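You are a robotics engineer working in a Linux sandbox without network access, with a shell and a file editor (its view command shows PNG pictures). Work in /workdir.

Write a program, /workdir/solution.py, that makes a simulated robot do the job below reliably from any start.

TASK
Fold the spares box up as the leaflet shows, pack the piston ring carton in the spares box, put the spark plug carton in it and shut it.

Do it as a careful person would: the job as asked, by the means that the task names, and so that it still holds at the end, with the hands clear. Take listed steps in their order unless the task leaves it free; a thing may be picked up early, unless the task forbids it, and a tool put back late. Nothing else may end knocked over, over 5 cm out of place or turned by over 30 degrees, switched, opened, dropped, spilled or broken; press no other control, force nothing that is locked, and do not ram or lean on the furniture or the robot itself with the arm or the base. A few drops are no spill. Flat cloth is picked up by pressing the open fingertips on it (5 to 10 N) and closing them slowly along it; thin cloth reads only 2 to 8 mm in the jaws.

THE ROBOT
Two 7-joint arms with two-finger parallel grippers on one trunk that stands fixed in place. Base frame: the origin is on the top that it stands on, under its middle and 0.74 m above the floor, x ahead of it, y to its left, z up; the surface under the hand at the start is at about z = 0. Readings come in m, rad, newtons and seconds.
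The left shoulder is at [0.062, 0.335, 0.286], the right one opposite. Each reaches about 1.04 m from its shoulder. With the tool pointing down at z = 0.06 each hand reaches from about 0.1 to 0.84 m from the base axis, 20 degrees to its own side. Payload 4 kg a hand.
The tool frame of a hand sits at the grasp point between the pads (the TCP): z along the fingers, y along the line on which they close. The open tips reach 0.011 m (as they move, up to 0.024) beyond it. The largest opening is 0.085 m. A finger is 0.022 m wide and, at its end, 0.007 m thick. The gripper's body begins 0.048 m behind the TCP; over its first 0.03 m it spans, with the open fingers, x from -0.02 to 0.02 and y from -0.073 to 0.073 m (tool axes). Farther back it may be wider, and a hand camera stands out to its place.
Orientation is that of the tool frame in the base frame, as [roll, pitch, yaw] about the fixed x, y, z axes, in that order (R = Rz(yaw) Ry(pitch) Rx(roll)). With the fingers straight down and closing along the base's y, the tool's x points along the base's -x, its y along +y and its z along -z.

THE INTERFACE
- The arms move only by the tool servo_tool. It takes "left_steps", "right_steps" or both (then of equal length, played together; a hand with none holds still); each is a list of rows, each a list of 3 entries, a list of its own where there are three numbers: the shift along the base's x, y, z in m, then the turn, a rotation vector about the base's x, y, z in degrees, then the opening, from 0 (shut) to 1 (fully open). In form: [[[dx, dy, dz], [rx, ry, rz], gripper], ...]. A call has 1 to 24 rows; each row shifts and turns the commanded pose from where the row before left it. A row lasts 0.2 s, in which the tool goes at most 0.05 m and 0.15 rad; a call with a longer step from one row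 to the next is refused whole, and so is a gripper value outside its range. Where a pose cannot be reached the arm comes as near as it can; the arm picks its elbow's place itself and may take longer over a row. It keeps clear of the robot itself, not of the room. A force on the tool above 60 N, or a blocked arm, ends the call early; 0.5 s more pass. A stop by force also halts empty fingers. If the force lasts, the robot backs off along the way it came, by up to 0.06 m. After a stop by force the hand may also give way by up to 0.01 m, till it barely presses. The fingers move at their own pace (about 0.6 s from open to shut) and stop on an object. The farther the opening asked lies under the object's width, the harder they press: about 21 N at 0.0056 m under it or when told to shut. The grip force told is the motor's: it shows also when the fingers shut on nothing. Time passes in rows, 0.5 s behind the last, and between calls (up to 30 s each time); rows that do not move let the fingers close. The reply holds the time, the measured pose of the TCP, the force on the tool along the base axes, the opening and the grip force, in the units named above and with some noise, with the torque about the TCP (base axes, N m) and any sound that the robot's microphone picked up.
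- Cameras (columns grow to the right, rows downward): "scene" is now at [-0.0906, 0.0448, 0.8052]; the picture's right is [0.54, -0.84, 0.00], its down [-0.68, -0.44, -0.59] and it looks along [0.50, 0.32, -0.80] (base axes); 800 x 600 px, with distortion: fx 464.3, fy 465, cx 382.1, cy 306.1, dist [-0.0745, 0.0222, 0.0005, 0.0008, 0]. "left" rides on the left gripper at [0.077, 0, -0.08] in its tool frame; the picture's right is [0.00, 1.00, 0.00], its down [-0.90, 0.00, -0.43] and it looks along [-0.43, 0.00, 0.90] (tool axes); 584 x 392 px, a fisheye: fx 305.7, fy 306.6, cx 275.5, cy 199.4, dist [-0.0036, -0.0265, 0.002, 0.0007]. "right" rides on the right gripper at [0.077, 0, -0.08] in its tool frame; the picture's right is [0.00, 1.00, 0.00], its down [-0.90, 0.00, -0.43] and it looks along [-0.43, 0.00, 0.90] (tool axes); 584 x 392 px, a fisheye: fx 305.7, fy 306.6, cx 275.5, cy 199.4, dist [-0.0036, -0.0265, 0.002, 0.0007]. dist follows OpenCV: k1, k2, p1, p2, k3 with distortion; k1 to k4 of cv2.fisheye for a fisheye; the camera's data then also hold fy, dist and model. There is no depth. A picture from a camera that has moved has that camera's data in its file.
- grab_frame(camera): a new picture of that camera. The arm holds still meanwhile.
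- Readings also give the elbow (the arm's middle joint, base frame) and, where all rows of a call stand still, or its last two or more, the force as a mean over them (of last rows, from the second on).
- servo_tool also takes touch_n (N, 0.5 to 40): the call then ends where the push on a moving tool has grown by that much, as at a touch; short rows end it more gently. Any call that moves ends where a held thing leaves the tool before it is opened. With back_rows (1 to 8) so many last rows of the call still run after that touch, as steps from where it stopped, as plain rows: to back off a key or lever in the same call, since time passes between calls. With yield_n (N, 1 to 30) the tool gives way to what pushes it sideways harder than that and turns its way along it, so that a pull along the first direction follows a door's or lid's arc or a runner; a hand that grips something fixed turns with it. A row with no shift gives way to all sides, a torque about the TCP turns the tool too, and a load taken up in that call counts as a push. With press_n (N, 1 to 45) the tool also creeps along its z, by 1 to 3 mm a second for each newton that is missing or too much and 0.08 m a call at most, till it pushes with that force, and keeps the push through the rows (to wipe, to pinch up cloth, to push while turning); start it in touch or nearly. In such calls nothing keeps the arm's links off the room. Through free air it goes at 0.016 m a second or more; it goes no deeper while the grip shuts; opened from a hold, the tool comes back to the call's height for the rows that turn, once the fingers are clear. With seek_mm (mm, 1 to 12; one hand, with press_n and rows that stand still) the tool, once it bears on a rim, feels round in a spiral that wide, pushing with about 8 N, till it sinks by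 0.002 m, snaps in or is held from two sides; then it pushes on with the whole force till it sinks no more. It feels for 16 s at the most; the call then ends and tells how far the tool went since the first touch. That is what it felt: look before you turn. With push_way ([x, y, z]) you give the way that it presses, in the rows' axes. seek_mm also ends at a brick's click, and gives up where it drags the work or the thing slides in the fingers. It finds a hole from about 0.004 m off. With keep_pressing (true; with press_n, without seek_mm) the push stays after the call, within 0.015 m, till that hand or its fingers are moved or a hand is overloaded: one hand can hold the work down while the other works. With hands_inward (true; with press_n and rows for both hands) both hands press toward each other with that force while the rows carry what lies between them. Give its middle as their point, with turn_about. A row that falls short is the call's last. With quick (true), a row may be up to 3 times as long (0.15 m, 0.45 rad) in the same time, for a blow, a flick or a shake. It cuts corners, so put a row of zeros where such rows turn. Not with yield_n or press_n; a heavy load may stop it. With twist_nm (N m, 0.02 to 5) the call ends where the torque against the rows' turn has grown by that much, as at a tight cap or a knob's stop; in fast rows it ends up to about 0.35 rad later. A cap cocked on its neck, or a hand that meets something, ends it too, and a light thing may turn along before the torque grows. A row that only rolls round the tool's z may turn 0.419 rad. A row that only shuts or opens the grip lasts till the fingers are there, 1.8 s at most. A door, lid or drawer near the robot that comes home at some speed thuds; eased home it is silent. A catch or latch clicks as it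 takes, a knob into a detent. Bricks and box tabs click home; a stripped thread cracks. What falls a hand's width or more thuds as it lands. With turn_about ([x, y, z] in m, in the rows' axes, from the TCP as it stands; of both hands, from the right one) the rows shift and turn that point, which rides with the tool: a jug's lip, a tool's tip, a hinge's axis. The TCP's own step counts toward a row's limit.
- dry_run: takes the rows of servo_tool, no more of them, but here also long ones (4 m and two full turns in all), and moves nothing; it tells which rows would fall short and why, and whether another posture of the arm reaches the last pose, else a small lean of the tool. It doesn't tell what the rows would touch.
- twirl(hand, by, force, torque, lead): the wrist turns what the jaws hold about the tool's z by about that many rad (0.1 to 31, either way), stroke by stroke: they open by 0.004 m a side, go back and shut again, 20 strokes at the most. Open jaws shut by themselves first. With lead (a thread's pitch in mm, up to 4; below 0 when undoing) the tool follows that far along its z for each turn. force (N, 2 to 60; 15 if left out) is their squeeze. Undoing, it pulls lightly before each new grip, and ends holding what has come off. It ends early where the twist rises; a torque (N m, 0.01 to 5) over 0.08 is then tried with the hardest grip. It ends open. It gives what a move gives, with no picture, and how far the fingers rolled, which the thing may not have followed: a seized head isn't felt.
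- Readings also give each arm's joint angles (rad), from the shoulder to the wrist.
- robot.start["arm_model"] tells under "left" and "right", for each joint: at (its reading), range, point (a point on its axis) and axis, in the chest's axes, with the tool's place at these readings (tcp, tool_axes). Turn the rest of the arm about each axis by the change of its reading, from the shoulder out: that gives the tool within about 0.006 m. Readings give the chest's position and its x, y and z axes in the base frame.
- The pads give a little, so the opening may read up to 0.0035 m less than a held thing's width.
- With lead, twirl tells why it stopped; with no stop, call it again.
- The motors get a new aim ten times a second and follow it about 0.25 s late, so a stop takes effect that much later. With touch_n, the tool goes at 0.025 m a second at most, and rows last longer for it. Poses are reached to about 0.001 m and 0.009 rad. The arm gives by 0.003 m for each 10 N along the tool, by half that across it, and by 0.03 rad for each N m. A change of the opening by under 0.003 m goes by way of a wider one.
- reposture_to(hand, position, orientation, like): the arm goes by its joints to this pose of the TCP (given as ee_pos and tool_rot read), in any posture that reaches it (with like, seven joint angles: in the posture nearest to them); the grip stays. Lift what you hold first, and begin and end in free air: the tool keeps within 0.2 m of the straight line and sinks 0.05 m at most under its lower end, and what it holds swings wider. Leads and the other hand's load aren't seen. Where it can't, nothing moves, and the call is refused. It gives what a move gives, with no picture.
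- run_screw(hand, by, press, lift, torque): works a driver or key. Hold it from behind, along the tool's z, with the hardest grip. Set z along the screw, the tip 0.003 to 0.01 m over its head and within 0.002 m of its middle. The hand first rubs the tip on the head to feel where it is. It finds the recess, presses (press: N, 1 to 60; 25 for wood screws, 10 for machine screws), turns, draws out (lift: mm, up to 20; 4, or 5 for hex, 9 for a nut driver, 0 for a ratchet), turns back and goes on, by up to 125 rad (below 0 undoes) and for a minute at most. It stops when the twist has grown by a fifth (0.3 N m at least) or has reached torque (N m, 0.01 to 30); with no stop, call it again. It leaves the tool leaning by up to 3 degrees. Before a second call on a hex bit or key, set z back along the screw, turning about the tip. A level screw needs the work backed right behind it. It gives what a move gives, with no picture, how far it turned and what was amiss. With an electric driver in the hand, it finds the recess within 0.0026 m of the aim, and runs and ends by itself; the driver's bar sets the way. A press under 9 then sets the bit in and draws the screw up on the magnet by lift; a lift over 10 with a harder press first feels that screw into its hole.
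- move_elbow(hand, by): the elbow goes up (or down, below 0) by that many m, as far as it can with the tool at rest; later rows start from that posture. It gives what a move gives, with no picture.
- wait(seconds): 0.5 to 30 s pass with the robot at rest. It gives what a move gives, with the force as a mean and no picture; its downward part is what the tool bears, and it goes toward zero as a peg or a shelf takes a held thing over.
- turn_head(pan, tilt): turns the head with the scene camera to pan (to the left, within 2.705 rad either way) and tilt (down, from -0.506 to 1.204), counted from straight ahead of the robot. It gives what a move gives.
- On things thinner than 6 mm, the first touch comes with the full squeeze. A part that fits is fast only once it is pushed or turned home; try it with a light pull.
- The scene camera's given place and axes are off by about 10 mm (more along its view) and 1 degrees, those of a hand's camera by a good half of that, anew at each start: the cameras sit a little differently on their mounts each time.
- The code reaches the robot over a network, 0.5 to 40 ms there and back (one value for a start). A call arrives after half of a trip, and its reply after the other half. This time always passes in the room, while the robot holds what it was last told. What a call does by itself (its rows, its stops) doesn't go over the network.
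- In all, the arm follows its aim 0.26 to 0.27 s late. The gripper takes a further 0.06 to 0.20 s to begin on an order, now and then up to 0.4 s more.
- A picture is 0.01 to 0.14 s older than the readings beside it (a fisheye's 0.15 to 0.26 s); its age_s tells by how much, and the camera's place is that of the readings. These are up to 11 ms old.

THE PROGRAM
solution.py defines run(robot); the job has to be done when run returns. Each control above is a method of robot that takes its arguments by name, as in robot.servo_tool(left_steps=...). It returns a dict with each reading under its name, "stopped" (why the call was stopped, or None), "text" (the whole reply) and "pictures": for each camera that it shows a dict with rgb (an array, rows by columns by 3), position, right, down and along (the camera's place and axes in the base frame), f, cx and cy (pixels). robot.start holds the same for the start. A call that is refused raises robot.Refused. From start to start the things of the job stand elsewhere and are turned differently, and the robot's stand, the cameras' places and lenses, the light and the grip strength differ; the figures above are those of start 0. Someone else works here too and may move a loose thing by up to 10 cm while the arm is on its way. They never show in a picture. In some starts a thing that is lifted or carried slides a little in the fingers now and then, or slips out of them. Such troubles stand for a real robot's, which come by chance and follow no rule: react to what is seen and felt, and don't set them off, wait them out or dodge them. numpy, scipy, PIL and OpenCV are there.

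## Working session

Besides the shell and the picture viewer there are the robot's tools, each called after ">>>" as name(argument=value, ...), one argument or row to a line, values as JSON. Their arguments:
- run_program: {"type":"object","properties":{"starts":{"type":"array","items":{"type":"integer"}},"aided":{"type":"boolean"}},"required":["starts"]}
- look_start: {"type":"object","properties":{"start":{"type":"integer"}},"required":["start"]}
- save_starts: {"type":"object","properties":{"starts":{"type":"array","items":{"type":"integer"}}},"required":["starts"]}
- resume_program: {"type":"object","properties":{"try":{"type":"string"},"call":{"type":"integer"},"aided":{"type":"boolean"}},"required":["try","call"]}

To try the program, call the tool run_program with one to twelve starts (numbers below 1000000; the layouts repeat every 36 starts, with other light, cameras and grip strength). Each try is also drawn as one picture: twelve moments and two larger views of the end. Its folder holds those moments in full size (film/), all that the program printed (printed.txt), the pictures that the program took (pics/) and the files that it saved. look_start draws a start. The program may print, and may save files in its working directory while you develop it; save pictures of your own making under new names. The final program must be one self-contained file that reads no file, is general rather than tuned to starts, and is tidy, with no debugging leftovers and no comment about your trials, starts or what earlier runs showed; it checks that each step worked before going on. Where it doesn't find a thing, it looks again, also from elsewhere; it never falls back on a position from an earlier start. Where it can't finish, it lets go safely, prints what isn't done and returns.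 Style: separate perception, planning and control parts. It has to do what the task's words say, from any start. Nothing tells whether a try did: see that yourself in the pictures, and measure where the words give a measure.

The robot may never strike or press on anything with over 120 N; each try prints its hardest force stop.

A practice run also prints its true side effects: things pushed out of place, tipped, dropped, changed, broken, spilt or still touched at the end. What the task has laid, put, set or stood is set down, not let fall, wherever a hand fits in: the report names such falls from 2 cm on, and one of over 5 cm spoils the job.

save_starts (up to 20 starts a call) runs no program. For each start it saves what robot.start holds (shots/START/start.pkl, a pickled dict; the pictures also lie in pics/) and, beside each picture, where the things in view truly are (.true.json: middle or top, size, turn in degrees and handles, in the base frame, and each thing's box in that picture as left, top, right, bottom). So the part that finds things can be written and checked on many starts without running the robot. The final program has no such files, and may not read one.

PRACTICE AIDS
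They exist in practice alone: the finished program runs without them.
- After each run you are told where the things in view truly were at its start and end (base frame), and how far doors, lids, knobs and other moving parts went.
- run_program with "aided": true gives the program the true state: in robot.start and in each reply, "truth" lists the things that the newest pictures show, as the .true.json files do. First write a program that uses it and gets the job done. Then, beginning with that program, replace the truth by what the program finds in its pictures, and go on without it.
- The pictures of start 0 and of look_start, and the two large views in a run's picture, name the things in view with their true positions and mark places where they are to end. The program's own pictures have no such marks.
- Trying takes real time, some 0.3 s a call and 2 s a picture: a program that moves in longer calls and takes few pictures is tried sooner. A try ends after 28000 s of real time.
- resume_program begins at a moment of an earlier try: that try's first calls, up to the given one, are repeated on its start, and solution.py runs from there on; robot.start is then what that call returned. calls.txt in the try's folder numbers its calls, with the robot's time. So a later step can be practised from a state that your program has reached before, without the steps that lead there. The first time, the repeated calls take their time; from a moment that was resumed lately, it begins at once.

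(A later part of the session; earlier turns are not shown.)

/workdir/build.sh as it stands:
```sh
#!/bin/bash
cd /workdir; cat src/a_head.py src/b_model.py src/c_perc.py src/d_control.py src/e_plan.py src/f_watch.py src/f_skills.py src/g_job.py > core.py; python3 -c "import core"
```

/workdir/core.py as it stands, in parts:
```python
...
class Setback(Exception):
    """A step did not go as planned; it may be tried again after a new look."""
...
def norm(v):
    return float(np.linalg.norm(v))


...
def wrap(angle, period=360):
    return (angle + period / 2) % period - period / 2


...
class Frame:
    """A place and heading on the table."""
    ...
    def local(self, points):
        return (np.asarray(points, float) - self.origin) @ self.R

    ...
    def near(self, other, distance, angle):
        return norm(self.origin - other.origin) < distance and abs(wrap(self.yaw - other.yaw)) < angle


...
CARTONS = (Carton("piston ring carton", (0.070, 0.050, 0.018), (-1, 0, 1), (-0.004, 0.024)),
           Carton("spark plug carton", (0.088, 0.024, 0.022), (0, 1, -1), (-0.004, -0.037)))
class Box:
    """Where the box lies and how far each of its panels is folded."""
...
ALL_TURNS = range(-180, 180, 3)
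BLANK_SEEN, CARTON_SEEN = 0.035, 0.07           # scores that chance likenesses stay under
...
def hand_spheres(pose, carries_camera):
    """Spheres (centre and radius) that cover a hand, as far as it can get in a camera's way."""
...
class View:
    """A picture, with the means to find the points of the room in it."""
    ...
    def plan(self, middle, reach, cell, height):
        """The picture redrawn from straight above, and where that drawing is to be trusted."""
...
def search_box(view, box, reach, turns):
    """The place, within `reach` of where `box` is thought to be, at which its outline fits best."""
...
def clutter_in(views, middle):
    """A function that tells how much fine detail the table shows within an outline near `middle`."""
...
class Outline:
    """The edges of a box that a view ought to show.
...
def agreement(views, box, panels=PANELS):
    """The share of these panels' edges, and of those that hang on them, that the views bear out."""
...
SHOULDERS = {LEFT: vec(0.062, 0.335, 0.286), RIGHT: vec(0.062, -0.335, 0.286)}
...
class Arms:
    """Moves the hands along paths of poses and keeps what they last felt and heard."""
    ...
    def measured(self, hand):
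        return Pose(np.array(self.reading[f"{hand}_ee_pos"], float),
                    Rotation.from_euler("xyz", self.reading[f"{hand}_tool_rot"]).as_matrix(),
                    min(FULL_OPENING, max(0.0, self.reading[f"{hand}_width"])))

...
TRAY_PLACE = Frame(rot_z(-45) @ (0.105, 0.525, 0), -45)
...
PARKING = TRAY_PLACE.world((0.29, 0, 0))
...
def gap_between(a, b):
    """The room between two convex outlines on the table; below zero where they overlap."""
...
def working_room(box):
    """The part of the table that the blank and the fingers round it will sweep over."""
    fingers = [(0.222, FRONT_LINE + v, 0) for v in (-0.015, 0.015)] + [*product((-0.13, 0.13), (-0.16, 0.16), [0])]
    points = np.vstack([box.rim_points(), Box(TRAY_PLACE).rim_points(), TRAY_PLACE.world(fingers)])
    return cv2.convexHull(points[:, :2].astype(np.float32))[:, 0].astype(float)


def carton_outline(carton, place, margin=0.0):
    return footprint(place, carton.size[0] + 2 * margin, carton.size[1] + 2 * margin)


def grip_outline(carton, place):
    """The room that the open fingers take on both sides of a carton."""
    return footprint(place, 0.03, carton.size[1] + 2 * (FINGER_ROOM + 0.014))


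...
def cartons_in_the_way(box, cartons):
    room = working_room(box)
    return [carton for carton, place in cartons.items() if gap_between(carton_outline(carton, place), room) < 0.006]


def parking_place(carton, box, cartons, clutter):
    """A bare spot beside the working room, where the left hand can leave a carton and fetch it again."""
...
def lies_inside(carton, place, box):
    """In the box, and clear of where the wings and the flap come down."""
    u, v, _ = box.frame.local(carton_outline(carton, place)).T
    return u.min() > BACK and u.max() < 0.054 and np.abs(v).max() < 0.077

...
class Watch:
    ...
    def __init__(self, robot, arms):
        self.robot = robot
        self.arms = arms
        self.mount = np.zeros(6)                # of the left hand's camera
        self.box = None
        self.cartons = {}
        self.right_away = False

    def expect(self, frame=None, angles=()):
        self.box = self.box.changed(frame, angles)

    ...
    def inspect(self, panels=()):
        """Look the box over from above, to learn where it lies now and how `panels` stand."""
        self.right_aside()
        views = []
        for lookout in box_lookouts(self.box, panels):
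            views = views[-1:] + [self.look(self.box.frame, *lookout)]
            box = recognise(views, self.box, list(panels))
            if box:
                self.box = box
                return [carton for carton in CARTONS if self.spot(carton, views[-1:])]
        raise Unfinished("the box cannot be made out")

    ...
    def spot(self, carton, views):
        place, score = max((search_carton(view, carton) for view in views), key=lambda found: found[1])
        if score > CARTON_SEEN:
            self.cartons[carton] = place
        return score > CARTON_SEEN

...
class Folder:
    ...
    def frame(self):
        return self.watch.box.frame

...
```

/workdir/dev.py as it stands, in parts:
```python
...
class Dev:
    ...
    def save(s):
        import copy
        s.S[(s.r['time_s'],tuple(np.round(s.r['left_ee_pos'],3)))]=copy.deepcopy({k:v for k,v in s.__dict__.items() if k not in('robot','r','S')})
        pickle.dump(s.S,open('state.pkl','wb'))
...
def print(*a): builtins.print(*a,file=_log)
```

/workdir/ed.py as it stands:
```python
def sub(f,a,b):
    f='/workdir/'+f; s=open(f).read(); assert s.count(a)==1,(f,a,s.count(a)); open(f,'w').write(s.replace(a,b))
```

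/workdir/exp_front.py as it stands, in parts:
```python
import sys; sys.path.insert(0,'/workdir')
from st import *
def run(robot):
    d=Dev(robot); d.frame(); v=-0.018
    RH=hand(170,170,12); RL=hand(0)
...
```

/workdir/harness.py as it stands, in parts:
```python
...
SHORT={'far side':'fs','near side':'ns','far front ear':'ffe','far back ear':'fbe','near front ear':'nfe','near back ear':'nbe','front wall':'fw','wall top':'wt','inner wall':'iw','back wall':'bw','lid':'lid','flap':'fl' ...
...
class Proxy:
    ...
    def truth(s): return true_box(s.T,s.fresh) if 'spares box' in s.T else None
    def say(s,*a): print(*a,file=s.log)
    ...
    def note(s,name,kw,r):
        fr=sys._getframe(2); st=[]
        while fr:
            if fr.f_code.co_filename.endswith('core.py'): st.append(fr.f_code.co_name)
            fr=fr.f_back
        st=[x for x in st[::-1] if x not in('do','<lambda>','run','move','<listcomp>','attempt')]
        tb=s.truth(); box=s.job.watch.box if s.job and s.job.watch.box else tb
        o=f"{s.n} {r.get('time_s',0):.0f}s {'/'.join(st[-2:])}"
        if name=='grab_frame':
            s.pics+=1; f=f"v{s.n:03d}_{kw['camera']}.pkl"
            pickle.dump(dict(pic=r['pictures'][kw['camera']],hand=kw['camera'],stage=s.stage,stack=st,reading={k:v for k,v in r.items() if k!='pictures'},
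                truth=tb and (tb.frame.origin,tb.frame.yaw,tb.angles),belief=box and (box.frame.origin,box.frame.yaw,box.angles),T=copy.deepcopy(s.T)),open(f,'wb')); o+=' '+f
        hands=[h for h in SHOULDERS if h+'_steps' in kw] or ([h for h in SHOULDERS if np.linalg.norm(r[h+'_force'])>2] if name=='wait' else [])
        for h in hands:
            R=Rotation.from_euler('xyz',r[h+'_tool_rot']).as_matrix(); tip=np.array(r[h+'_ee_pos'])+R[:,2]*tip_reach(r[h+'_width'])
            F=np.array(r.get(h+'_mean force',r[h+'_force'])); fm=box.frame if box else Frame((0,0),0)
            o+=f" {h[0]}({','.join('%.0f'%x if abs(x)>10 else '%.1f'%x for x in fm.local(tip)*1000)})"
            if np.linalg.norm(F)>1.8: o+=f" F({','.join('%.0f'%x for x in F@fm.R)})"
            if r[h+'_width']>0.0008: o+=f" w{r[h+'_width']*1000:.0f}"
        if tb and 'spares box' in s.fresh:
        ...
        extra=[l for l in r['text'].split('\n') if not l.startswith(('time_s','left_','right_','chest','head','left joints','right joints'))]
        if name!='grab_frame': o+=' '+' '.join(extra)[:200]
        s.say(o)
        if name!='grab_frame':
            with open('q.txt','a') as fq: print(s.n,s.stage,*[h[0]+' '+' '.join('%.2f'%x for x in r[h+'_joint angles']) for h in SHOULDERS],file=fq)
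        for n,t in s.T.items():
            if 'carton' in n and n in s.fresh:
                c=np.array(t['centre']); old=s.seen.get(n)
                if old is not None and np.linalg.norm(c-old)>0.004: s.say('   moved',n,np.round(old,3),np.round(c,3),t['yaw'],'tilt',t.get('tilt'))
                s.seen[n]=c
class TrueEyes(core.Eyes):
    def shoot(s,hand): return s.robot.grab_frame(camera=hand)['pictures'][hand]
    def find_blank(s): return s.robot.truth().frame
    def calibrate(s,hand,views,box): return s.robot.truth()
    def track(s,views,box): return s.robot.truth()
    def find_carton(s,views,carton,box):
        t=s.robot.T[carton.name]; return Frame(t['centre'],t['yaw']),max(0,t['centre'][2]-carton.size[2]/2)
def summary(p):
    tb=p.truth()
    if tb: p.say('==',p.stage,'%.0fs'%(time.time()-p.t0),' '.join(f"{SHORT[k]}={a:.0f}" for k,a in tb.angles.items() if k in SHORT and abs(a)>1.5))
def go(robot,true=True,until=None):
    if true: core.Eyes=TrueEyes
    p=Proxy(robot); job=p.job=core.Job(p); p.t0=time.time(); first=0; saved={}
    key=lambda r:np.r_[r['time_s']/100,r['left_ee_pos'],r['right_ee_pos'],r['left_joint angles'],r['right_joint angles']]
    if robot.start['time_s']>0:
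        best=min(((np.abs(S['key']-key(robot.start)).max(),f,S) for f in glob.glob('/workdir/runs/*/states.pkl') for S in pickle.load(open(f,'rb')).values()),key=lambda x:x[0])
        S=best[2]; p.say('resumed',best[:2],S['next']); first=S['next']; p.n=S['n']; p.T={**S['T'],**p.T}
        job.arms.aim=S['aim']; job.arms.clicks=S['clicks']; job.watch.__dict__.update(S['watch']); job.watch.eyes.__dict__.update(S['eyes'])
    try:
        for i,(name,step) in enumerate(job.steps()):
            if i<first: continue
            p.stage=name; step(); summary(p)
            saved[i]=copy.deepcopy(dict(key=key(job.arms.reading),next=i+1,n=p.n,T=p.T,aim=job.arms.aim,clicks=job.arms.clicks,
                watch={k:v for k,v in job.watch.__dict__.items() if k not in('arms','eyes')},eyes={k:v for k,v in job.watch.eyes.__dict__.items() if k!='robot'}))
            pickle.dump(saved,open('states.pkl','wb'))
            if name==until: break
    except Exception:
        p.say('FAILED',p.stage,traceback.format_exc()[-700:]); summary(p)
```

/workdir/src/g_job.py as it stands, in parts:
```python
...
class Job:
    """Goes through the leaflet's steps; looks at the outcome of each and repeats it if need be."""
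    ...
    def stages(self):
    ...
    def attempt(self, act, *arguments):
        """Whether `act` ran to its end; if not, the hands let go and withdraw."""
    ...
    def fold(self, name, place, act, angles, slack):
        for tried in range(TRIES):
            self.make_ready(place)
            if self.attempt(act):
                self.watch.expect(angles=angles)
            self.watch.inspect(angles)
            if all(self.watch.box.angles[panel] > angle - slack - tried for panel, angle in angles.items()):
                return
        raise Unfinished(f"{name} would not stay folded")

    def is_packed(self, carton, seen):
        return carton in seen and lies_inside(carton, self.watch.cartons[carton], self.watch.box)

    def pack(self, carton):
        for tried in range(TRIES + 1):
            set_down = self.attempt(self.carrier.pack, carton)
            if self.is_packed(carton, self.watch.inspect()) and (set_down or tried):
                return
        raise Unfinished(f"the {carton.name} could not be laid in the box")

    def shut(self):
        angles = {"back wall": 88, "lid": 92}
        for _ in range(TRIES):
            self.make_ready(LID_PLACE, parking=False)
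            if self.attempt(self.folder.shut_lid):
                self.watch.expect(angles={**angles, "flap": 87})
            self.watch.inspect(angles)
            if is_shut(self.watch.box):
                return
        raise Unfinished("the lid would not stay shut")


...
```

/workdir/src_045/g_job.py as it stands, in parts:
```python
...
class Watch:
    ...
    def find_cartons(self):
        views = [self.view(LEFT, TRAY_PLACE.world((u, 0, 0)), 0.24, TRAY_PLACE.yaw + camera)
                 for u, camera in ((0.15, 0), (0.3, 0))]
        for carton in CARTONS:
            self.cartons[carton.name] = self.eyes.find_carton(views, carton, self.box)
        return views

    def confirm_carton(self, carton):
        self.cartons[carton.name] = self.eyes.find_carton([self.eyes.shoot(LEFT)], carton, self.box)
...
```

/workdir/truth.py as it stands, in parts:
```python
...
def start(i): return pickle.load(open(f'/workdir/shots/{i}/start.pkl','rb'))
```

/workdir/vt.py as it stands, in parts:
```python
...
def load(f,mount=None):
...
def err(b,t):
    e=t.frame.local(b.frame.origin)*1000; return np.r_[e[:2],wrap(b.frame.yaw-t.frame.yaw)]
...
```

```bash
cd /workdir && python3 - <<'E'
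from ed import sub
f='src/g_job.py'
sub(f,'''            if self.attempt(act):
                self.watch.expect(angles=angles)
            self.watch.inspect(angles)
            if all(self.watch.box.angles[panel] > angle - slack - tried for panel, angle in angles.items()):
                return''','''            smooth = self.attempt(act)
            if smooth:
                self.watch.expect(angles=angles)
            self.watch.inspect(angles)
            lacking = max(angle - self.watch.box.angles[panel] for panel, angle in angles.items())
            if lacking < slack + tried and (smooth or tried):
                return''')
sub(f,'''    def is_packed(self, carton, seen):
        return carton in seen and lies_inside(carton, self.watch.cartons[carton], self.watch.box)
''','''    def is_packed(self, carton):
        return carton in self.watch.in_view and lies_inside(carton, self.watch.cartons[carton], self.watch.box)
''')
sub(f,'''            set_down = self.attempt(self.carrier.pack, carton)
            if self.is_packed(carton, self.watch.inspect()) and (set_down or tried):''','''            smooth = self.attempt(self.carrier.pack, carton)
            self.watch.inspect()
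            if self.is_packed(carton) and (smooth or tried):''')
sub(f,'''        angles = {"back wall": 88, "lid": 92}
''','''        for carton in CARTONS:
            if not self.is_packed(carton):
                self.pack(carton)
        angles = {"back wall": 88, "lid": 92}
''')
sub('src/f_watch.py','''                return [carton for carton in CARTONS if self.spot(carton, views[-1:])]
''','''                self.in_view = [carton for carton in CARTONS if self.spot(carton, views[-1:])]
                return
''')
sub('src/f_watch.py','''        self.cartons = {}
''','''        self.cartons = {}                       # where each was last seen
        self.in_view = []                       # the cartons seen at the last inspection
''')
s=open('harness.py').read()
s=s[:s.index('class TrueEyes')]
s=s.replace("('do','<lambda>','run','move','<listcomp>','attempt')","('do','<lambda>','run','move','<listcomp>','<genexpr>','attempt','fold','shoot','look')")
s=s.replace("T=copy.deepcopy(s.T))","T=copy.deepcopy(s.T),mount=s.job.watch.mount,spheres=np.vstack([hand_spheres(s.job.arms.measured(h),h==kw['camera']) for h in SHOULDERS]))")
s=s.replace("""if old is not None and np.linalg.norm(c-old)>0.004: s.say""","""if old is not None and np.linalg.norm(c-old)>0.004 and not {'bring','set_down'}&set(st): s.say""")
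s+='''def summary(p):
    tb=p.truth()
    if tb: p.say('==',p.stage,'%.0fs'%(time.time()-p.t0),' '.join(f"{SHORT[k]}={a:.0f}" for k,a in tb.angles.items() if k in SHORT and abs(a)>1.5))
def spy(p):
    def e(b):
        t=p.truth()
        if not t: return ''
        d=t.frame.local(b.frame.origin)*1000; return 'err(%.1f,%.1f,%.1fd)'%(d[0],d[1],wrap(b.frame.yaw-t.frame.yaw))
    rec=core.recognise
    def recognise(views,box,panels):
        n=p.searches; b=rec(views,box,panels); t=p.truth()
        p.say('  SEE',len(views),'search'*(p.searches-n),*(('NONE',) if b is None else (e(b),'ag%.2f'%agreement(views,b),*[f"{SHORT[k]}={b.angles[k]:.0f}/{t.angles[k] if t else 0:.0f}({agreement(views,b,[k]):.2f})" for k in panels])))
        return b
    core.recognise=recognise; p.searches=0
    for nm in('search_box','search_folds'):
        def mk(f):
            def g(*a): p.searches+=1; return f(*a)
            return g
        setattr(core,nm,mk(getattr(core,nm)))
    fit=core.fit_box
    def fit_box(views,box,*a,**k):
        b=fit(views,box,*a,**k); who=sys._getframe(1).f_code.co_name
        if who in('confirm','measure_blank'): p.say('  FIT',who,e(b),*['ag%.2f/%d'%(agreement([v],b),len(Outline(v,b).panel)) for v in views])
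        return b
    core.fit_box=fit_box
    sc=core.search_carton
    def search_carton(view,c):
        pl,score=sc(view,c); t=p.T.get(c.name); st=[f.function for f in inspect.stack(0)]
        if t:
            d=norm(pl.origin[:2]-t['centre'][:2])*1000
            if 'hover_over' in st and 'find_cartons' not in st or score>CARTON_SEEN and d>12: p.say('  CARTON',c.name[:6],'%.2f'%score,'off %.0f %.0fd'%(d,wrap(pl.yaw-t['yaw'],180)))
        return pl,score
    core.search_carton=search_carton
    init=core.Setback.__init__
    def told(s,*a): init(s,*a); p.say('  SETBACK',*a)
    core.Setback.__init__=told
def go(robot,until=None,hook=None):
    p=Proxy(robot); job=p.job=core.Job(p); p.t0=time.time(); first=0; saved={}; spy(p)
    key=lambda r:np.r_[r['time_s']/100,r['left_ee_pos'],r['right_ee_pos'],r['left_joint angles'],r['right_joint angles']]
    if robot.start['time_s']>0:
        best=min(((np.abs(S['key']-key(robot.start)).max(),f,S) for f in glob.glob('/workdir/runs/*/stages.pkl') for S in pickle.load(open(f,'rb')).values()),key=lambda x:x[0])
        S=best[2]; p.say('resumed',best[:2],S['next']); first=S['next']; p.n=S['n']; p.T={**S['T'],**p.T}
        job.arms.aim=S['aim']; job.arms.clicks=S['clicks']; job.watch.__dict__.update(S['watch'])
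    try:
        for i,(name,step) in enumerate(job.stages()):
            if i<first: continue
            p.stage=name
            if hook: hook(name,job,p)
            step(); summary(p)
            saved[i]=copy.deepcopy(dict(key=key(job.arms.reading),next=i+1,n=p.n,T=p.T,aim=job.arms.aim,clicks=job.arms.clicks,
                watch={k:v for k,v in job.watch.__dict__.items() if k not in('arms','robot')}))
            pickle.dump(saved,open('stages.pkl','wb'))
            if name==until: break
    except Exception:
        p.say('FAILED',p.stage,traceback.format_exc()[-700:]); summary(p)
'''
open('harness.py','w').write(s)
open('solution.py','w').write("import sys; sys.path.insert(0,'/workdir')\nimport harness\ndef run(robot): harness.go(robot)\n")
E
./build.sh; cat > t6.py <<'E'
from vt import *
import core
# scene search from the camera's own middle; finger room at the starts
for i in range(36):
    S=pickle.load(open(f'shots/{i}/start.pkl','rb'))
    class R: start=S
    A=Arms(R); sp=np.vstack([hand_spheres(A.measured(h),False) for h in SHOULDERS]); v=View(S['pictures']['scene'],np.zeros(6),sp)
    b,sc=search_box(v,Box(Frame(v.middle,0)),0.3,ALL_TURNS)
    from truth import truth
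    T=truth(i); t=T['spares box']; C={c:Frame(T[c.name]['centre'],T[c.name]['yaw']) for c in CARTONS if c.name in T}
    g=[gap_between(grip_outline(a,C[a]),carton_outline(b_,C[b_])) for a,b_ in (CARTONS,CARTONS[::-1])] if len(C)==2 else []
    print(i,'%.3f'%sc,round(norm(b.frame.origin[:2]-t['centre'][:2])*1000),round(wrap(b.frame.yaw-t['yaw']+90,180)),b.frame.near(TRAY_PLACE,.42,75),np.round(np.array(g)*1000),end=' | ' if i%3<2 else '\n')
E
python3 t6.py; cat > t7.py <<'E'
from vt import *
mounts=pickle.load(open('mounts.pkl','rb')); ims=[]
for run in sorted(glob.glob('runs/045_*')):
    D=[load(f,mounts[run]) for f in sorted(glob.glob(run+'/v*_left.pkl'))[3:5]]; V=[d['view'] for d in D]
    cl=clutter_in(V,PARKING); C={c:max((search_carton(v,c) for v in V),key=lambda x:x[1])[0] for c in CARTONS}; box=D[0]['box']
    im=np.ascontiguousarray(V[1].plan(PARKING,.2,.001,0)[0].astype(np.uint8)); t0=time.time(); o=''
    px=lambda P:np.round(((P-PARKING)[:,:2]+.2)/.001).astype(np.int32)
    while cartons_in_the_way(box,C):
        c=cartons_in_the_way(box,C)[0]; C[c]=p=parking_place(c,box,C,cl); o+=' %s %s %.2f'%(c.name[:5],TRAY_PLACE.local(p.origin)[:2]*1000,cl(carton_outline(c,p,.005)))
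        cv2.polylines(im,[px(carton_outline(c,p)),px(grip_outline(c,p))],True,(0,255,0))
    cv2.polylines(im,[px(np.c_[working_room(box),np.zeros(len(working_room(box)))])],True,(255,255,255))
    print(run,o,'%.1fs'%(time.time()-t0)); ims.append(im[::-1])
Image.fromarray(np.vstack([np.hstack(ims[:4]),np.hstack(ims[4:8])])).save('v/m.png')
E
python3 t7.py
```

```text
0 0.060 12 1 True [ 98. 109.] | 1 0.085 7 -1 True [60. 56.] | 2 0.080 23 -1 True [ 85. 112.]
3 0.061 21 -2 True [114.  87.] | 4 0.081 7 1 False [114. 109.] | 5 0.079 7 0 True [ 88. 113.]
6 0.070 25 1 True [81. 74.] | 7 0.063 12 -1 True [46. 58.] | 8 0.068 19 1 True [196. 189.]
9 0.075 17 0 True [48. 92.] | 10 0.087 20 0 True [155. 138.] | 11 0.077 6 0 True [43. 21.]
12 0.060 28 0 True [90. 92.] | 13 0.089 11 -1 True [43. 34.] | 14 0.069 7 0 True [34. 47.]
15 0.063 19 0 True [40. 34.] | 16 0.069 19 1 True [34. 55.] | 17 0.071 28 2 True [117.  86.]
18 0.063 11 3 True [46. 36.] | 19 0.066 15 -1 True [24. 29.] | 20 0.070 13 -1 True [96. 77.]
21 0.084 4 0 True [60. 56.] | 22 0.065 23 -1 True [22. 53.] | 23 0.071 9 0 True [ 4. 14.]
24 0.079 9 -1 True [101. 110.] | 25 0.060 21 2 True [138. 124.] | 26 0.061 21 0 True [56. 16.]
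27 0.074 12 1 True [71. 39.] | 28 0.080 18 -3 True [73. 78.] | 29 0.060 3 2 True [29. 56.]
30 0.078 11 2 True [58. 37.] | 31 0.063 21 2 True [212. 180.] | 32 0.049 12 0 True [47. 23.]
33 0.079 5 1 True [40. 36.] | 34 0.080 5 1 True [108. 113.] | 35 0.070 17 -1 True [24. 71.]
runs/045_start1  pisto [300.  10.] 0.08 spark [340. -60.] 0.06 0.7s
runs/045_start13  pisto [340.  -0.] 0.07 0.3s
runs/045_start21  pisto [300.  -0.] 0.08 spark [310. -90.] 0.05 0.6s
runs/045_start22  pisto [300.  10.] 0.07 0.3s
runs/045_start3  pisto [290.  -0.] 0.09 spark [370. -40.] 0.08 0.7s
runs/045_start30  pisto [290.  -0.] 0.06 spark [290. -80.] 0.05 0.7s
runs/045_start31  pisto [290.  -0.] 0.08 0.3s
runs/045_start9  spark [280.  40.] 0.04 0.3s
```

View /workdir/v/m.png

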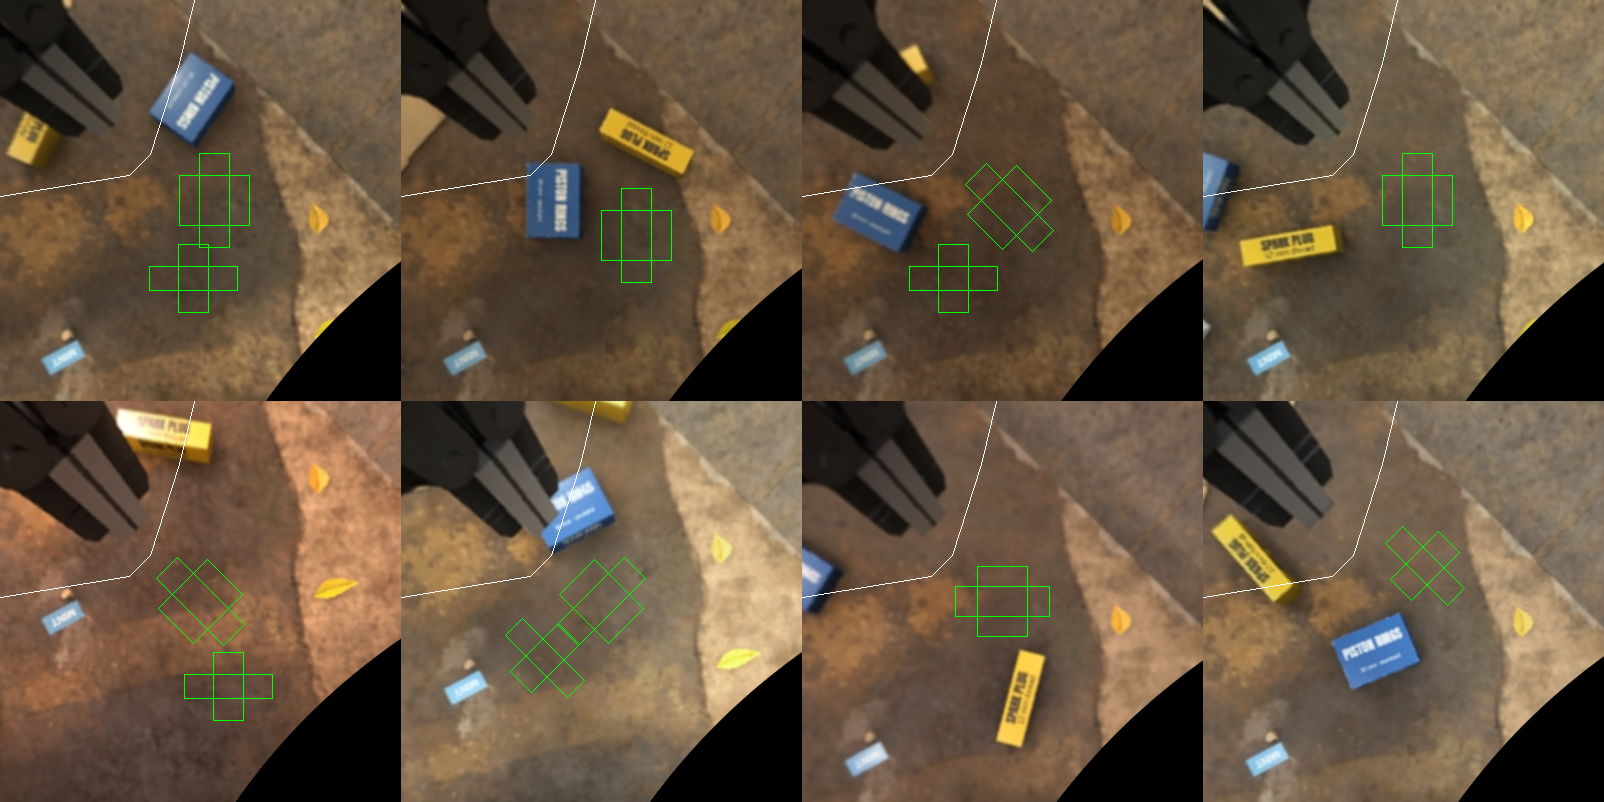

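```bash
cd /workdir
cat > sm.sh <<'E'
#!/bin/bash
# summary of the last run call (or run number $1)
cd /workdir; n=${1:-$(ls runs | tail -1 | cut -c1-3)}
for d in runs/${n}_*; do echo "## $d"; grep -E "^==" $d/log.txt | tail -1; grep -E "stopped in|short by|SETBACK|moved|search|NONE" $d/log.txt | grep -vE "changed by as much|left the tool" | cut -c1-200; grep -A14 FAILED $d/log.txt | grep -E "FAILED|Setback|Error|Unfin" | cut -c1-150; done
E
```

```text
(no output)
```

>>> run_program(
  starts=[9,21,22,30,31,3],
  aided=true,
)

```text
start 9: the program ran to its end; ended at 515 s after 237 calls; force stops 0; side effects: none; picture: runs/047_start9/film.png
truly, at the start (base frame, m): spares box middle [0.368, 0.335, 0.002], turned 69.0 degrees; piston ring carton middle [0.627, 0.042, 0.009], turned 23.0 degrees; spares box inside top [0.367, 0.336, 0.003], turned 69.0 degrees; spark plug carton middle [0.512, 0.129, 0.011], turned 132.0 degrees; bottle cap middle [0.587, -0.615, 0.194], turned 135.0 degrees; solvent bottle middle [0.587, -0.615, 0.099], turned 135.0 degrees; spares box right side middle [0.408, 0.44, 0.002], turned to 0.0 degrees (shut 90.0, open 0.0); spares box right back ear middle [0.318, 0.475, 0.002], turned to 0.0 degrees (shut 90.0, open 0.0); spares box right front ear middle [0.499, 0.405, 0.002], turned to -0.0 degrees (shut 90.0, open 0.0); spares box back wall middle [0.277, 0.37, 0.002], turned to -0.0 degrees (shut 90.0, open 0.0); wash pan middle [0.75, -0.453, 0.051], turned 135.0 degrees; spares box front wall middle [0.459, 0.301, 0.002], turned to -0.0 degrees (shut 90.0, open 0.0); spares box right lid wing middle [0.224, 0.498, 0.002], turned to 0.0 degrees (shut 90.0, open 0.0); spares box wall top middle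 [0.486, 0.291, 0.002], turned to -0.0 degrees (shut 90.0, open 0.0); spares box lid middle [0.191, 0.403, 0.002], turned to 0.0 degrees (shut 90.0, open 0.0); spares box inner wall middle [0.513, 0.28, 0.002], turned to -0.0 degrees (shut 90.0, open 0.0)
truly, at the end (base frame, m): spares box middle [0.445, 0.3, 0.002], turned 45.0 degrees; piston ring carton middle [0.627, 0.042, 0.009], turned 23.0 degrees; spares box inside top [0.444, 0.301, 0.003], turned 45.0 degrees; spark plug carton middle [0.68, 0.119, 0.011], turned 135.0 degrees; spares box wall top middle [0.493, 0.252, 0.053], turned to 82.3 degrees (shut 90.0, open 0.0); pebble middle [0.52, -0.042, 0.002], turned -175.0 degrees; sweet wrapper middle [0.514, -0.065, 0.0], its own corners [[0.527, -0.048, 0.0], [0.492, -0.067, 0.0], [0.5, -0.082, 0.0], [0.535, -0.064, 0.0]], 100% lying open; spares box inner wall middle [0.491, 0.255, 0.028], turned to 96.9 degrees (shut 90.0, open 0.0); spares box left side middle [0.384, 0.239, 0.027], turned to 89.6 degrees (shut 90.0, open 0.0); spares box front wall middle [0.496, 0.25, 0.027], turned to 89.5 degrees (shut 90.0, open 0.0); spares box left back ear middle [0.354, 0.308, 0.027], turned to 86.9 degrees (shut 90.0, open 0.0); spares box right back ear middle [0.438, 0.389, 0.027], turned to 91.5 degrees (shut 90.0, open 0.0); spares box right side middle [0.506, 0.362, 0.027], turned to 89.7 degrees (shut 90.0, open 0.0); spares box back wall middle [0.376, 0.369, 0.002], turned to 0.1 degrees (shut 90.0, open 0.0); fallen leaf middle [0.785, -0.036, 0.002], turned 18.0 degrees; fallen leaf middle [0.768, 0.073, 0.002], turned 100.0 degrees
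truly, parts that move: spares box right side turns from 90 (shut) to 0 (open) degrees: 0 at the start, 0 to 147.1 on the way, 89.7 at the end; spares box right back ear turns from 90 (shut) to 0 (open) degrees: 0 at the start, -28.9 to 172 on the way, 91.5 at the end; spares box right front ear turns from 90 (shut) to 0 (open) degrees: -0 at the start, -28.9 to 166 on the way, 89.6 at the end; spares box back wall turns from 90 (shut) to 0 (open) degrees: -0 at the start, -0.2 to 0.2 on the way, 0.1 at the end; spares box front wall turns from 90 (shut) to 0 (open) degrees: -0 at the start, -0 to 90.6 on the way, 89.5 at the end; spares box right lid wing turns from 90 (shut) to 0 (open) degrees: 0 at the start, 0 to 0 on the way, 0 at the end; spares box wall top turns from 90 (shut) to 0 (open) degrees: -0 at the start, -0 to 97.1 on the way, 82.3 at the end; spares box lid turns from 90 (shut) to 0 (open) degrees: 0 at the start, -0.2 to 0.1 on the way, -0.1 at the end

start 21: the program ran to its end; ended at 550 s after 254 calls; force stops 0; side effects: none; picture: runs/047_start21/film.png
truly, at the start (base frame, m): spares box middle [0.326, 0.321, 0.002], turned 21.0 degrees; piston ring carton middle [0.535, 0.078, 0.009], turned -27.0 degrees; spares box inside top [0.325, 0.323, 0.003], turned 21.0 degrees; spark plug carton middle [0.539, 0.204, 0.011], turned -156.0 degrees; bottle cap middle [0.587, -0.615, 0.194], turned 135.0 degrees; solvent bottle middle [0.587, -0.615, 0.099], turned 135.0 degrees; spares box right lid wing middle [0.351, 0.537, 0.002], turned to 0.0 degrees (shut 90.0, open 0.0); wash pan middle [0.75, -0.453, 0.051], turned 135.0 degrees; spares box right back ear middle [0.395, 0.452, 0.002], turned to 0.0 degrees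 (shut 90.0, open 0.0); spares box lid flap middle [0.226, 0.579, 0.002], turned to 0.0 degrees (shut 90.0, open 0.0); spares box lid middle [0.257, 0.498, 0.002], turned to 0.0 degrees (shut 90.0, open 0.0); spares box back wall middle [0.291, 0.412, 0.002], turned to -0.0 degrees (shut 90.0, open 0.0); spares box right side middle [0.431, 0.362, 0.002], turned to -0.0 degrees (shut 90.0, open 0.0); spares box left lid wing middle [0.162, 0.464, 0.002], turned to 0.0 degrees (shut 90.0, open 0.0); clean cotton waste middle [0.846, -0.296, 0.016]
truly, at the end (base frame, m): spares box middle [0.443, 0.299, 0.002], turned 44.0 degrees; piston ring carton middle [0.665, 0.092, 0.009], turned 0.0 degrees; spares box inside top [0.442, 0.3, 0.003], turned 44.0 degrees; spark plug carton middle [0.647, 0.013, 0.011], turned 135.0 degrees; spares box wall top middle [0.491, 0.25, 0.053], turned to 82.2 degrees (shut 90.0, open 0.0); pebble middle [0.52, -0.042, 0.002], turned -175.0 degrees; sweet wrapper middle [0.514, -0.065, 0.0], its own corners [[0.527, -0.048, 0.0], [0.492, -0.067, 0.0], [0.5, -0.082, 0.0], [0.535, -0.064, 0.0]], 100% lying open; spares box inner wall middle [0.488, 0.253, 0.028], turned to 96.9 degrees (shut 90.0, open 0.0); spares box left side middle [0.381, 0.238, 0.027], turned to 89.6 degrees (shut 90.0, open 0.0); spares box front wall middle [0.493, 0.247, 0.027], turned to 89.5 degrees (shut 90.0, open 0.0); spares box left back ear middle [0.353, 0.308, 0.027], turned to 87.2 degrees (shut 90.0, open 0.0); spares box right back ear middle [0.436, 0.389, 0.028], turned to 87.6 degrees (shut 90.0, open 0.0); spares box right side middle [0.505, 0.36, 0.027], turned to 89.0 degrees (shut 90.0, open 0.0); spares box back wall middle [0.375,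 0.368, 0.002], turned to 0.0 degrees (shut 90.0, open 0.0); fallen leaf middle [0.785, -0.036, 0.002], turned 18.0 degrees; fallen leaf middle [0.768, 0.073, 0.002], turned 100.0 degrees
truly, parts that move: spares box right lid wing turns from 90 (shut) to 0 (open) degrees: 0 at the start, 0 to 0 on the way, 0 at the end; spares box right back ear turns from 90 (shut) to 0 (open) degrees: 0 at the start, -19.6 to 165.8 on the way, 87.6 at the end; spares box lid flap turns from 90 (shut) to 0 (open) degrees: 0 at the start, 0 to 0 on the way, 0 at the end; spares box lid turns from 90 (shut) to 0 (open) degrees: 0 at the start, -0.2 to 0.1 on the way, -0.1 at the end; spares box back wall turns from 90 (shut) to 0 (open) degrees: -0 at the start, -0.1 to 0.2 on the way, 0 at the end; spares box right side turns from 90 (shut) to 0 (open) degrees: -0 at the start, -0 to 143.2 on the way, 89 at the end; spares box left lid wing turns from 90 (shut) to 0 (open) degrees: 0 at the start, 0 to 0.2 on the way, 0.1 at the end; spares box front wall turns from 90 (shut) to 0 (open) degrees: -0 at the start, -0 to 90.8 on the way, 89.5 at the end

start 22: the program ran to its end; ended at 583 s after 274 calls; force stops 0; side effects: none; picture: runs/047_start22/film.png
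truly, at the start (base frame, m): spares box middle [0.327, 0.364, 0.002], turned 31.0 degrees; piston ring carton middle [0.451, 0.102, 0.009], turned 69.0 degrees; spares box inside top [0.326, 0.365, 0.003], turned 31.0 degrees; spark plug carton middle [0.545, 0.046, 0.011], turned 9.0 degrees; bottle cap middle [0.587, -0.615, 0.194], turned 135.0 degrees; solvent bottle middle [0.587, -0.615, 0.099], turned 135.0 degrees; spares box right back ear middle [0.373, 0.504, 0.002], turned to 0.0 degrees (shut 90.0, open 0.0); spares box right lid wing middle [0.315, 0.581, 0.002], turned to 0.0 degrees (shut 90.0, open 0.0); spares box right side middle [0.423, 0.421, 0.002], turned to -0.0 degrees (shut 90.0, open 0.0); wash pan middle [0.75, -0.453, 0.051], turned 135.0 degrees; spares box back wall middle [0.277, 0.447, 0.002], turned to -0.0 degrees (shut 90.0, open 0.0); spares box lid middle [0.23, 0.526, 0.002], turned to -0.0 degrees (shut 90.0, open 0.0); spares box right front ear middle [0.473, 0.338, 0.002], turned to -0.0 degrees (shut 90.0, open 0.0); spares box lid flap middle [0.185, 0.601, 0.002], turned to 0.0 degrees (shut 90.0, open 0.0); spares box front wall middle [0.377, 0.28, 0.002], turned to -0.0 degrees (shut 90.0, open 0.0); spares box left lid wing middle [0.141, 0.477, 0.002], turned to 0.0 degrees (shut 90.0, open 0.0)
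truly, at the end (base frame, m): spares box middle [0.444, 0.296, 0.002], turned 45.0 degrees; piston ring carton middle [0.657, 0.082, 0.009], turned 90.0 degrees; spares box inside top [0.443, 0.297, 0.003], turned 45.0 degrees; spark plug carton middle [0.545, 0.046, 0.011], turned 9.0 degrees; pebble middle [0.52, -0.042, 0.002], turned -175.0 degrees; sweet wrapper middle [0.514, -0.065, 0.0], its own corners [[0.527, -0.048, 0.0], [0.492, -0.067, 0.0], [0.5, -0.082, 0.0], [0.535, -0.064, 0.0]], 100% lying open; spares box left front ear middle [0.446, 0.202, 0.034], turned to 89.9 degrees (shut 90.0, open 0.0); spares box left side middle [0.378, 0.23, 0.026], turned to 75.2 degrees (shut 90.0, open 0.0); spares box left back ear middle [0.342, 0.304, 0.033], turned to 70.5 degrees (shut 90.0, open 0.0); spares box inner wall middle [0.522, 0.217, 0.043], turned to 5.4 degrees (shut 90.0, open 0.0); spares box right front ear middle [0.534, 0.288, 0.028], turned to 88.5 degrees (shut 90.0, open 0.0); spares box right back ear middle [0.438, 0.386, 0.028], turned to 88.6 degrees (shut 90.0, open 0.0); spares box right side middle [0.507, 0.358, 0.027], turned to 87.4 degrees (shut 90.0, open 0.0); spares box front wall middle [0.512, 0.227, 0.007], turned to 13.4 degrees (shut 90.0, open 0.0); spares box wall top middle [0.529, 0.21, 0.017], turned to 92.0 degrees (shut 90.0, open 0.0); spares box back wall middle [0.376, 0.365, 0.002], turned to 0.0 degrees (shut 90.0, open 0.0)
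truly, parts that move: spares box right back ear turns from 90 (shut) to 0 (open) degrees: 0 at the start, -27.9 to 167.9 on the way, 88.6 at the end; spares box right lid wing turns from 90 (shut) to 0 (open) degrees: 0 at the start, 0 to 0.1 on the way, 0.1 at the end; spares box right side turns from 90 (shut) to 0 (open) degrees: -0 at the start, -0 to 146.7 on the way, 87.4 at the end; spares box back wall turns from 90 (shut) to 0 (open) degrees: -0 at the start, -0.2 to 0.2 on the way, 0 at the end; spares box lid turns from 90 (shut) to 0 (open) degrees: -0 at the start, -0.1 to 0.1 on the way, -0 at the end; spares box right front ear turns from 90 (shut) to 0 (open) degrees: -0 at the start, -27.9 to 166.6 on the way, 88.5 at the end; spares box lid flap turns from 90 (shut) to 0 (open) degrees: 0 at the start, 0 to 0 on the way, 0 at the end; spares box front wall turns from 90 (shut) to 0 (open) degrees: -0 at the start, -0.1 to 90.6 on the way, 13.4 at the end

start 30: the program ran to its end; ended at 603 s after 289 calls; force stops 0; side effects: none; picture: runs/047_start30/film.png
truly, at the start (base frame, m): spares box middle [0.385, 0.372, 0.002], turned 10.0 degrees; piston ring carton middle [0.621, 0.177, 0.009], turned 28.0 degrees; spares box inside top [0.385, 0.373, 0.003], turned 10.0 degrees; spark plug carton middle [0.635, 0.292, 0.011], turned 162.0 degrees; box leaflet middle [0.213, 0.085, 0.133], turned 127.0 degrees; spares box right back ear middle [0.479, 0.486, 0.002], turned to 0.0 degrees (shut 90.0, open 0.0); spares box right lid wing middle [0.452, 0.579, 0.002], turned to 0.0 degrees (shut 90.0, open 0.0); spares box back wall middle [0.368, 0.468, 0.002], turned to -0.0 degrees (shut 90.0, open 0.0); spares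 box lid middle [0.353, 0.558, 0.002], turned to -0.0 degrees (shut 90.0, open 0.0); spares box right side middle [0.495, 0.391, 0.002], turned to -0.0 degrees (shut 90.0, open 0.0); sweet wrapper middle [0.514, 0.006, 0.0], its own corners [[0.527, 0.023, 0.0], [0.492, 0.004, 0.0], [0.5, -0.012, 0.0], [0.535, 0.007, 0.0]], 100% lying open; pebble middle [0.52, 0.029, 0.002], turned -175.0 degrees; spares box lid flap middle [0.338, 0.644, 0.002], turned to 0.0 degrees (shut 90.0, open 0.0); spares box inner wall middle [0.411, 0.219, 0.002], turned to 0.0 degrees (shut 90.0, open 0.0); spares box wall top middle [0.407, 0.247, 0.002], turned to -0.0 degrees (shut 90.0, open 0.0); spares box left lid wing middle [0.252, 0.544, 0.002], turned to 0.0 degrees (shut 90.0, open 0.0)
truly, at the end (base frame, m): spares box middle [0.443, 0.295, 0.002], turned 41.0 degrees; piston ring carton middle [0.652, 0.09, 0.009], turned -45.0 degrees; spares box inside top [0.442, 0.296, 0.003], turned 41.0 degrees; spark plug carton middle [0.596, 0.036, 0.011], turned 135.0 degrees; spares box inner wall middle [0.509, 0.218, 0.066], turned to 0.7 degrees (shut 90.0, open 0.0); sweet wrapper middle [0.514, 0.006, 0.0], its own corners [[0.527, 0.023, 0.0], [0.492, 0.004, 0.0], [0.5, -0.012, 0.0], [0.535, 0.007, 0.0]], 100% lying open; pebble middle [0.52, 0.029, 0.002], turned -175.0 degrees; spares box left side middle [0.377, 0.237, 0.027], turned to 86.3 degrees (shut 90.0, open 0.0); spares box left front ear middle [0.444, 0.204, 0.029], turned to 88.9 degrees (shut 90.0, open 0.0); spares box left back ear middle [0.352, 0.308, 0.029], turned to 86.8 degrees (shut 90.0, open 0.0); spares box wall top middle [0.515, 0.212, 0.038], turned to 65.5 degrees (shut 90.0, open 0.0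); spares box right front ear middle [0.534, 0.283, 0.031], turned to 90.2 degrees (shut 90.0, open 0.0); spares box right back ear middle [0.445, 0.387, 0.031], turned to 88.2 degrees (shut 90.0, open 0.0); spares box right side middle [0.511, 0.354, 0.027], turned to 81.8 degrees (shut 90.0, open 0.0); spares box front wall middle [0.503, 0.226, 0.018], turned to 40.9 degrees (shut 90.0, open 0.0); spares box back wall middle [0.38, 0.368, 0.002], turned to 0.0 degrees (shut 90.0, open 0.0)
truly, parts that move: spares box right back ear turns from 90 (shut) to 0 (open) degrees: 0 at the start, -23 to 165.8 on the way, 88.2 at the end; spares box right lid wing turns from 90 (shut) to 0 (open) degrees: 0 at the start, 0 to 0 on the way, 0 at the end; spares box back wall turns from 90 (shut) to 0 (open) degrees: -0 at the start, -0.1 to 4.3 on the way, 0 at the end; spares box lid turns from 90 (shut) to 0 (open) degrees: -0 at the start, -0.2 to 0.1 on the way, -0 at the end; spares box right side turns from 90 (shut) to 0 (open) degrees: -0 at the start, -0 to 144.4 on the way, 81.8 at the end; spares box lid flap turns from 90 (shut) to 0 (open) degrees: 0 at the start, 0 to 0 on the way, 0 at the end; spares box inner wall turns from 90 (shut) to 0 (open) degrees: 0 at the start, -1.6 to 13.3 on the way, 0.7 at the end; spares box wall top turns from 90 (shut) to 0 (open) degrees: -0 at the start, -0 to 112.8 on the way, 65.5 at the end

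start 31: the program ran to its end; ended at 520 s after 238 calls; force stops 0; side effects: none; picture: runs/047_start31/film.png
truly, at the start (base frame, m): spares box middle [0.305, 0.321, 0.002], turned 49.0 degrees; piston ring carton middle [0.45, 0.12, 0.009], turned -32.0 degrees; spares box inside top [0.303, 0.322, 0.003], turned 49.0 degrees; spark plug carton middle [0.67, -0.003, 0.011], turned 75.0 degrees; bottle cap middle [0.587, -0.615, 0.194], turned 135.0 degrees; solvent bottle middle [0.587, -0.615, 0.099], turned 135.0 degrees; spares box right front ear middle [0.452, 0.342, 0.002], turned to -0.0 degrees (shut 90.0, open 0.0); spares box right side middle [0.378, 0.406, 0.002], turned to -0.0 degrees (shut 90.0, open 0.0); wash pan middle [0.75, -0.453, 0.051], turned 135.0 degrees; spares box right back ear middle [0.305, 0.469, 0.002], turned to 0.0 degrees (shut 90.0, open 0.0); spares box front wall middle [0.378, 0.257, 0.002], turned to -0.0 degrees (shut 90.0, open 0.0); spares box wall top middle [0.4, 0.238, 0.002], turned to -0.0 degrees (shut 90.0, open 0.0); spares box inner wall middle [0.421, 0.22, 0.002], turned to -0.0 degrees (shut 90.0, open 0.0); spares box back wall middle [0.231, 0.385, 0.002], turned to -0.0 degrees (shut 90.0, open 0.0); spares box right lid wing middle [0.226, 0.524, 0.002], turned to 0.0 degrees (shut 90.0, open 0.0); spares box left front ear middle [0.305, 0.173, 0.002], turned to -0.0 degrees (shut 90.0, open 0.0)
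truly, at the end (base frame, m): spares box middle [0.445, 0.298, 0.002], turned 45.0 degrees; piston ring carton middle [0.652, 0.091, 0.009], turned -89.0 degrees; spares box inside top [0.444, 0.299, 0.003], turned 45.0 degrees; spark plug carton middle [0.67, -0.003, 0.011], turned 75.0 degrees; spares box wall top middle [0.493, 0.249, 0.053], turned to 82.2 degrees (shut 90.0, open 0.0); pebble middle [0.52, -0.042, 0.002], turned -175.0 degrees; sweet wrapper middle [0.514, -0.065, 0.0], its own corners [[0.527, -0.048, 0.0], [0.492, -0.067, 0.0], [0.5, -0.082, 0.0], [0.535, -0.064, 0.0]], 100% lying open; spares box inner wall middle [0.49, 0.252, 0.028], turned to 96.9 degrees (shut 90.0, open 0.0); spares box left side middle [0.383, 0.236, 0.027], turned to 88.9 degrees (shut 90.0, open 0.0); spares box front wall middle [0.495, 0.247, 0.027], turned to 89.5 degrees (shut 90.0, open 0.0); spares box left back ear middle [0.354, 0.306, 0.028], turned to 86.1 degrees (shut 90.0, open 0.0); spares box right back ear middle [0.438, 0.388, 0.028], turned to 88.5 degrees (shut 90.0, open 0.0); spares box right side middle [0.507, 0.359, 0.027], turned to 89.0 degrees (shut 90.0, open 0.0); spares box back wall middle [0.376, 0.367, 0.002], turned to 0.1 degrees (shut 90.0, open 0.0); fallen leaf middle [0.785, -0.036, 0.002], turned 18.0 degrees; fallen leaf middle [0.768, 0.073, 0.002], turned 100.0 degrees
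truly, parts that move: spares box right front ear turns from 90 (shut) to 0 (open) degrees: -0 at the start, -25.4 to 166.6 on the way, 89.6 at the end; spares box right side turns from 90 (shut) to 0 (open) degrees: -0 at the start, -0 to 145.3 on the way, 89 at the end; spares box right back ear turns from 90 (shut) to 0 (open) degrees: 0 at the start, -25.4 to 166.1 on the way, 88.5 at the end; spares box front wall turns from 90 (shut) to 0 (open) degrees: -0 at the start, -0.1 to 90.6 on the way, 89.5 at the end; spares box wall top turns from 90 (shut) to 0 (open) degrees: -0 at the start, -0 to 97.4 on the way, 82.2 at the end; spares box inner wall turns from 90 (shut) to 0 (open) degrees: -0 at the start, -1.6 to 109.4 on the way, 96.9 at the end; spares box back wall turns from 90 (shut) to 0 (open) degrees: -0 at the start, -0.2 to 0.2 on the way, 0.1 at the end; spares box right lid wing turns from 90 (shut) to 0 (open) degrees: 0 at the start, 0 to 0.9 on the way, 0.8 at the end

start 3: the program ran to its end; ended at 604 s after 284 calls; force stops 0; side effects: none; picture: runs/047_start3/film.png
truly, at the start (base frame, m): spares box middle [0.261, 0.509, 0.002], turned 44.0 degrees; piston ring carton middle [0.518, 0.384, 0.009], turned 108.0 degrees; spares box inside top [0.26, 0.511, 0.003], turned 44.0 degrees; spark plug carton middle [0.619, 0.249, 0.011], turned -9.0 degrees; box leaflet middle [0.232, 0.059, 0.133], turned 137.0 degrees; sweet wrapper middle [0.514, 0.076, 0.0], its own corners [[0.527, 0.094, 0.0], [0.492, 0.075, 0.0], [0.5, 0.059, 0.0], [0.535, 0.078, 0.0]], 100% lying open; pebble middle [0.52, 0.099, 0.002], turned -175.0 degrees; spares box right front ear middle [0.41, 0.516, 0.002], turned to -0.0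 degrees (shut 90.0, open 0.0); spares box right side middle [0.343, 0.587, 0.002], turned to -0.0 degrees (shut 90.0, open 0.0); spares box right back ear middle [0.276, 0.657, 0.002], turned to 0.0 degrees (shut 90.0, open 0.0); spares box front wall middle [0.328, 0.439, 0.002], turned to -0.0 degrees (shut 90.0, open 0.0); spares box wall top middle [0.348, 0.418, 0.002], turned to -0.0 degrees (shut 90.0, open 0.0); spares box inner wall middle [0.368, 0.397, 0.002], turned to -0.0 degrees (shut 90.0, open 0.0); spares box back wall middle [0.194, 0.58, 0.002], turned to -0.0 degrees (shut 90.0, open 0.0); spares box right lid wing middle [0.202, 0.719, 0.002], turned to 0.0 degrees (shut 90.0, open 0.0); spares box left front ear middle [0.247, 0.362, 0.002], turned to -0.0 degrees (shut 90.0, open 0.0)
truly, at the end (base frame, m): spares box middle [0.448, 0.296, 0.002], turned 44.0 degrees; piston ring carton middle [0.651, 0.089, 0.009], turned -135.0 degrees; spares box inside top [0.447, 0.297, 0.003], turned 44.0 degrees; spark plug carton middle [0.686, 0.014, 0.011], turned 45.0 degrees; spares box inner wall middle [0.522, 0.219, 0.063], turned to 1.2 degrees (shut 90.0, open 0.0); spares box left front ear middle [0.451, 0.201, 0.033], turned to 85.8 degrees (shut 90.0, open 0.0); spares box left back ear middle [0.353, 0.302, 0.032], turned to 85.4 degrees (shut 90.0, open 0.0); spares box left side middle [0.382, 0.232, 0.027], turned to 78.1 degrees (shut 90.0, open 0.0); spares box right front ear middle [0.54, 0.289, 0.031], turned to 89.6 degrees (shut 90.0, open 0.0); spares box right back ear middle [0.446, 0.388, 0.031], turned to 91.5 degrees (shut 90.0, open 0.0); spares box wall top middle [0.526, 0.215, 0.035], turned to 64.3 degrees (shut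 90.0, open 0.0); spares box right side middle [0.513, 0.359, 0.027], turned to 81.4 degrees (shut 90.0, open 0.0); sweet wrapper middle [0.514, 0.076, 0.0], its own corners [[0.527, 0.094, 0.0], [0.492, 0.075, 0.0], [0.5, 0.059, 0.0], [0.535, 0.078, 0.0]], 100% lying open; spares box front wall middle [0.512, 0.229, 0.017], turned to 36.1 degrees (shut 90.0, open 0.0); pebble middle [0.52, 0.099, 0.002], turned -175.0 degrees; spares box back wall middle [0.381, 0.366, 0.002], turned to 0.0 degrees (shut 90.0, open 0.0)
truly, parts that move: spares box right front ear turns from 90 (shut) to 0 (open) degrees: -0 at the start, -27.9 to 167.2 on the way, 89.6 at the end; spares box right side turns from 90 (shut) to 0 (open) degrees: -0 at the start, -0 to 146.6 on the way, 81.4 at the end; spares box right back ear turns from 90 (shut) to 0 (open) degrees: 0 at the start, -27.9 to 170.6 on the way, 91.5 at the end; spares box front wall turns from 90 (shut) to 0 (open) degrees: -0 at the start, -0 to 90.6 on the way, 36.1 at the end; spares box wall top turns from 90 (shut) to 0 (open) degrees: -0 at the start, -0 to 109.9 on the way, 64.3 at the end; spares box inner wall turns from 90 (shut) to 0 (open) degrees: -0 at the start, -0.4 to 14.3 on the way, 1.2 at the end; spares box back wall turns from 90 (shut) to 0 (open) degrees: -0 at the start, -0.2 to 0.2 on the way, 0 at the end; spares box right lid wing turns from 90 (shut) to 0 (open) degrees: 0 at the start, 0 to 0 on the way, 0 at the end
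```

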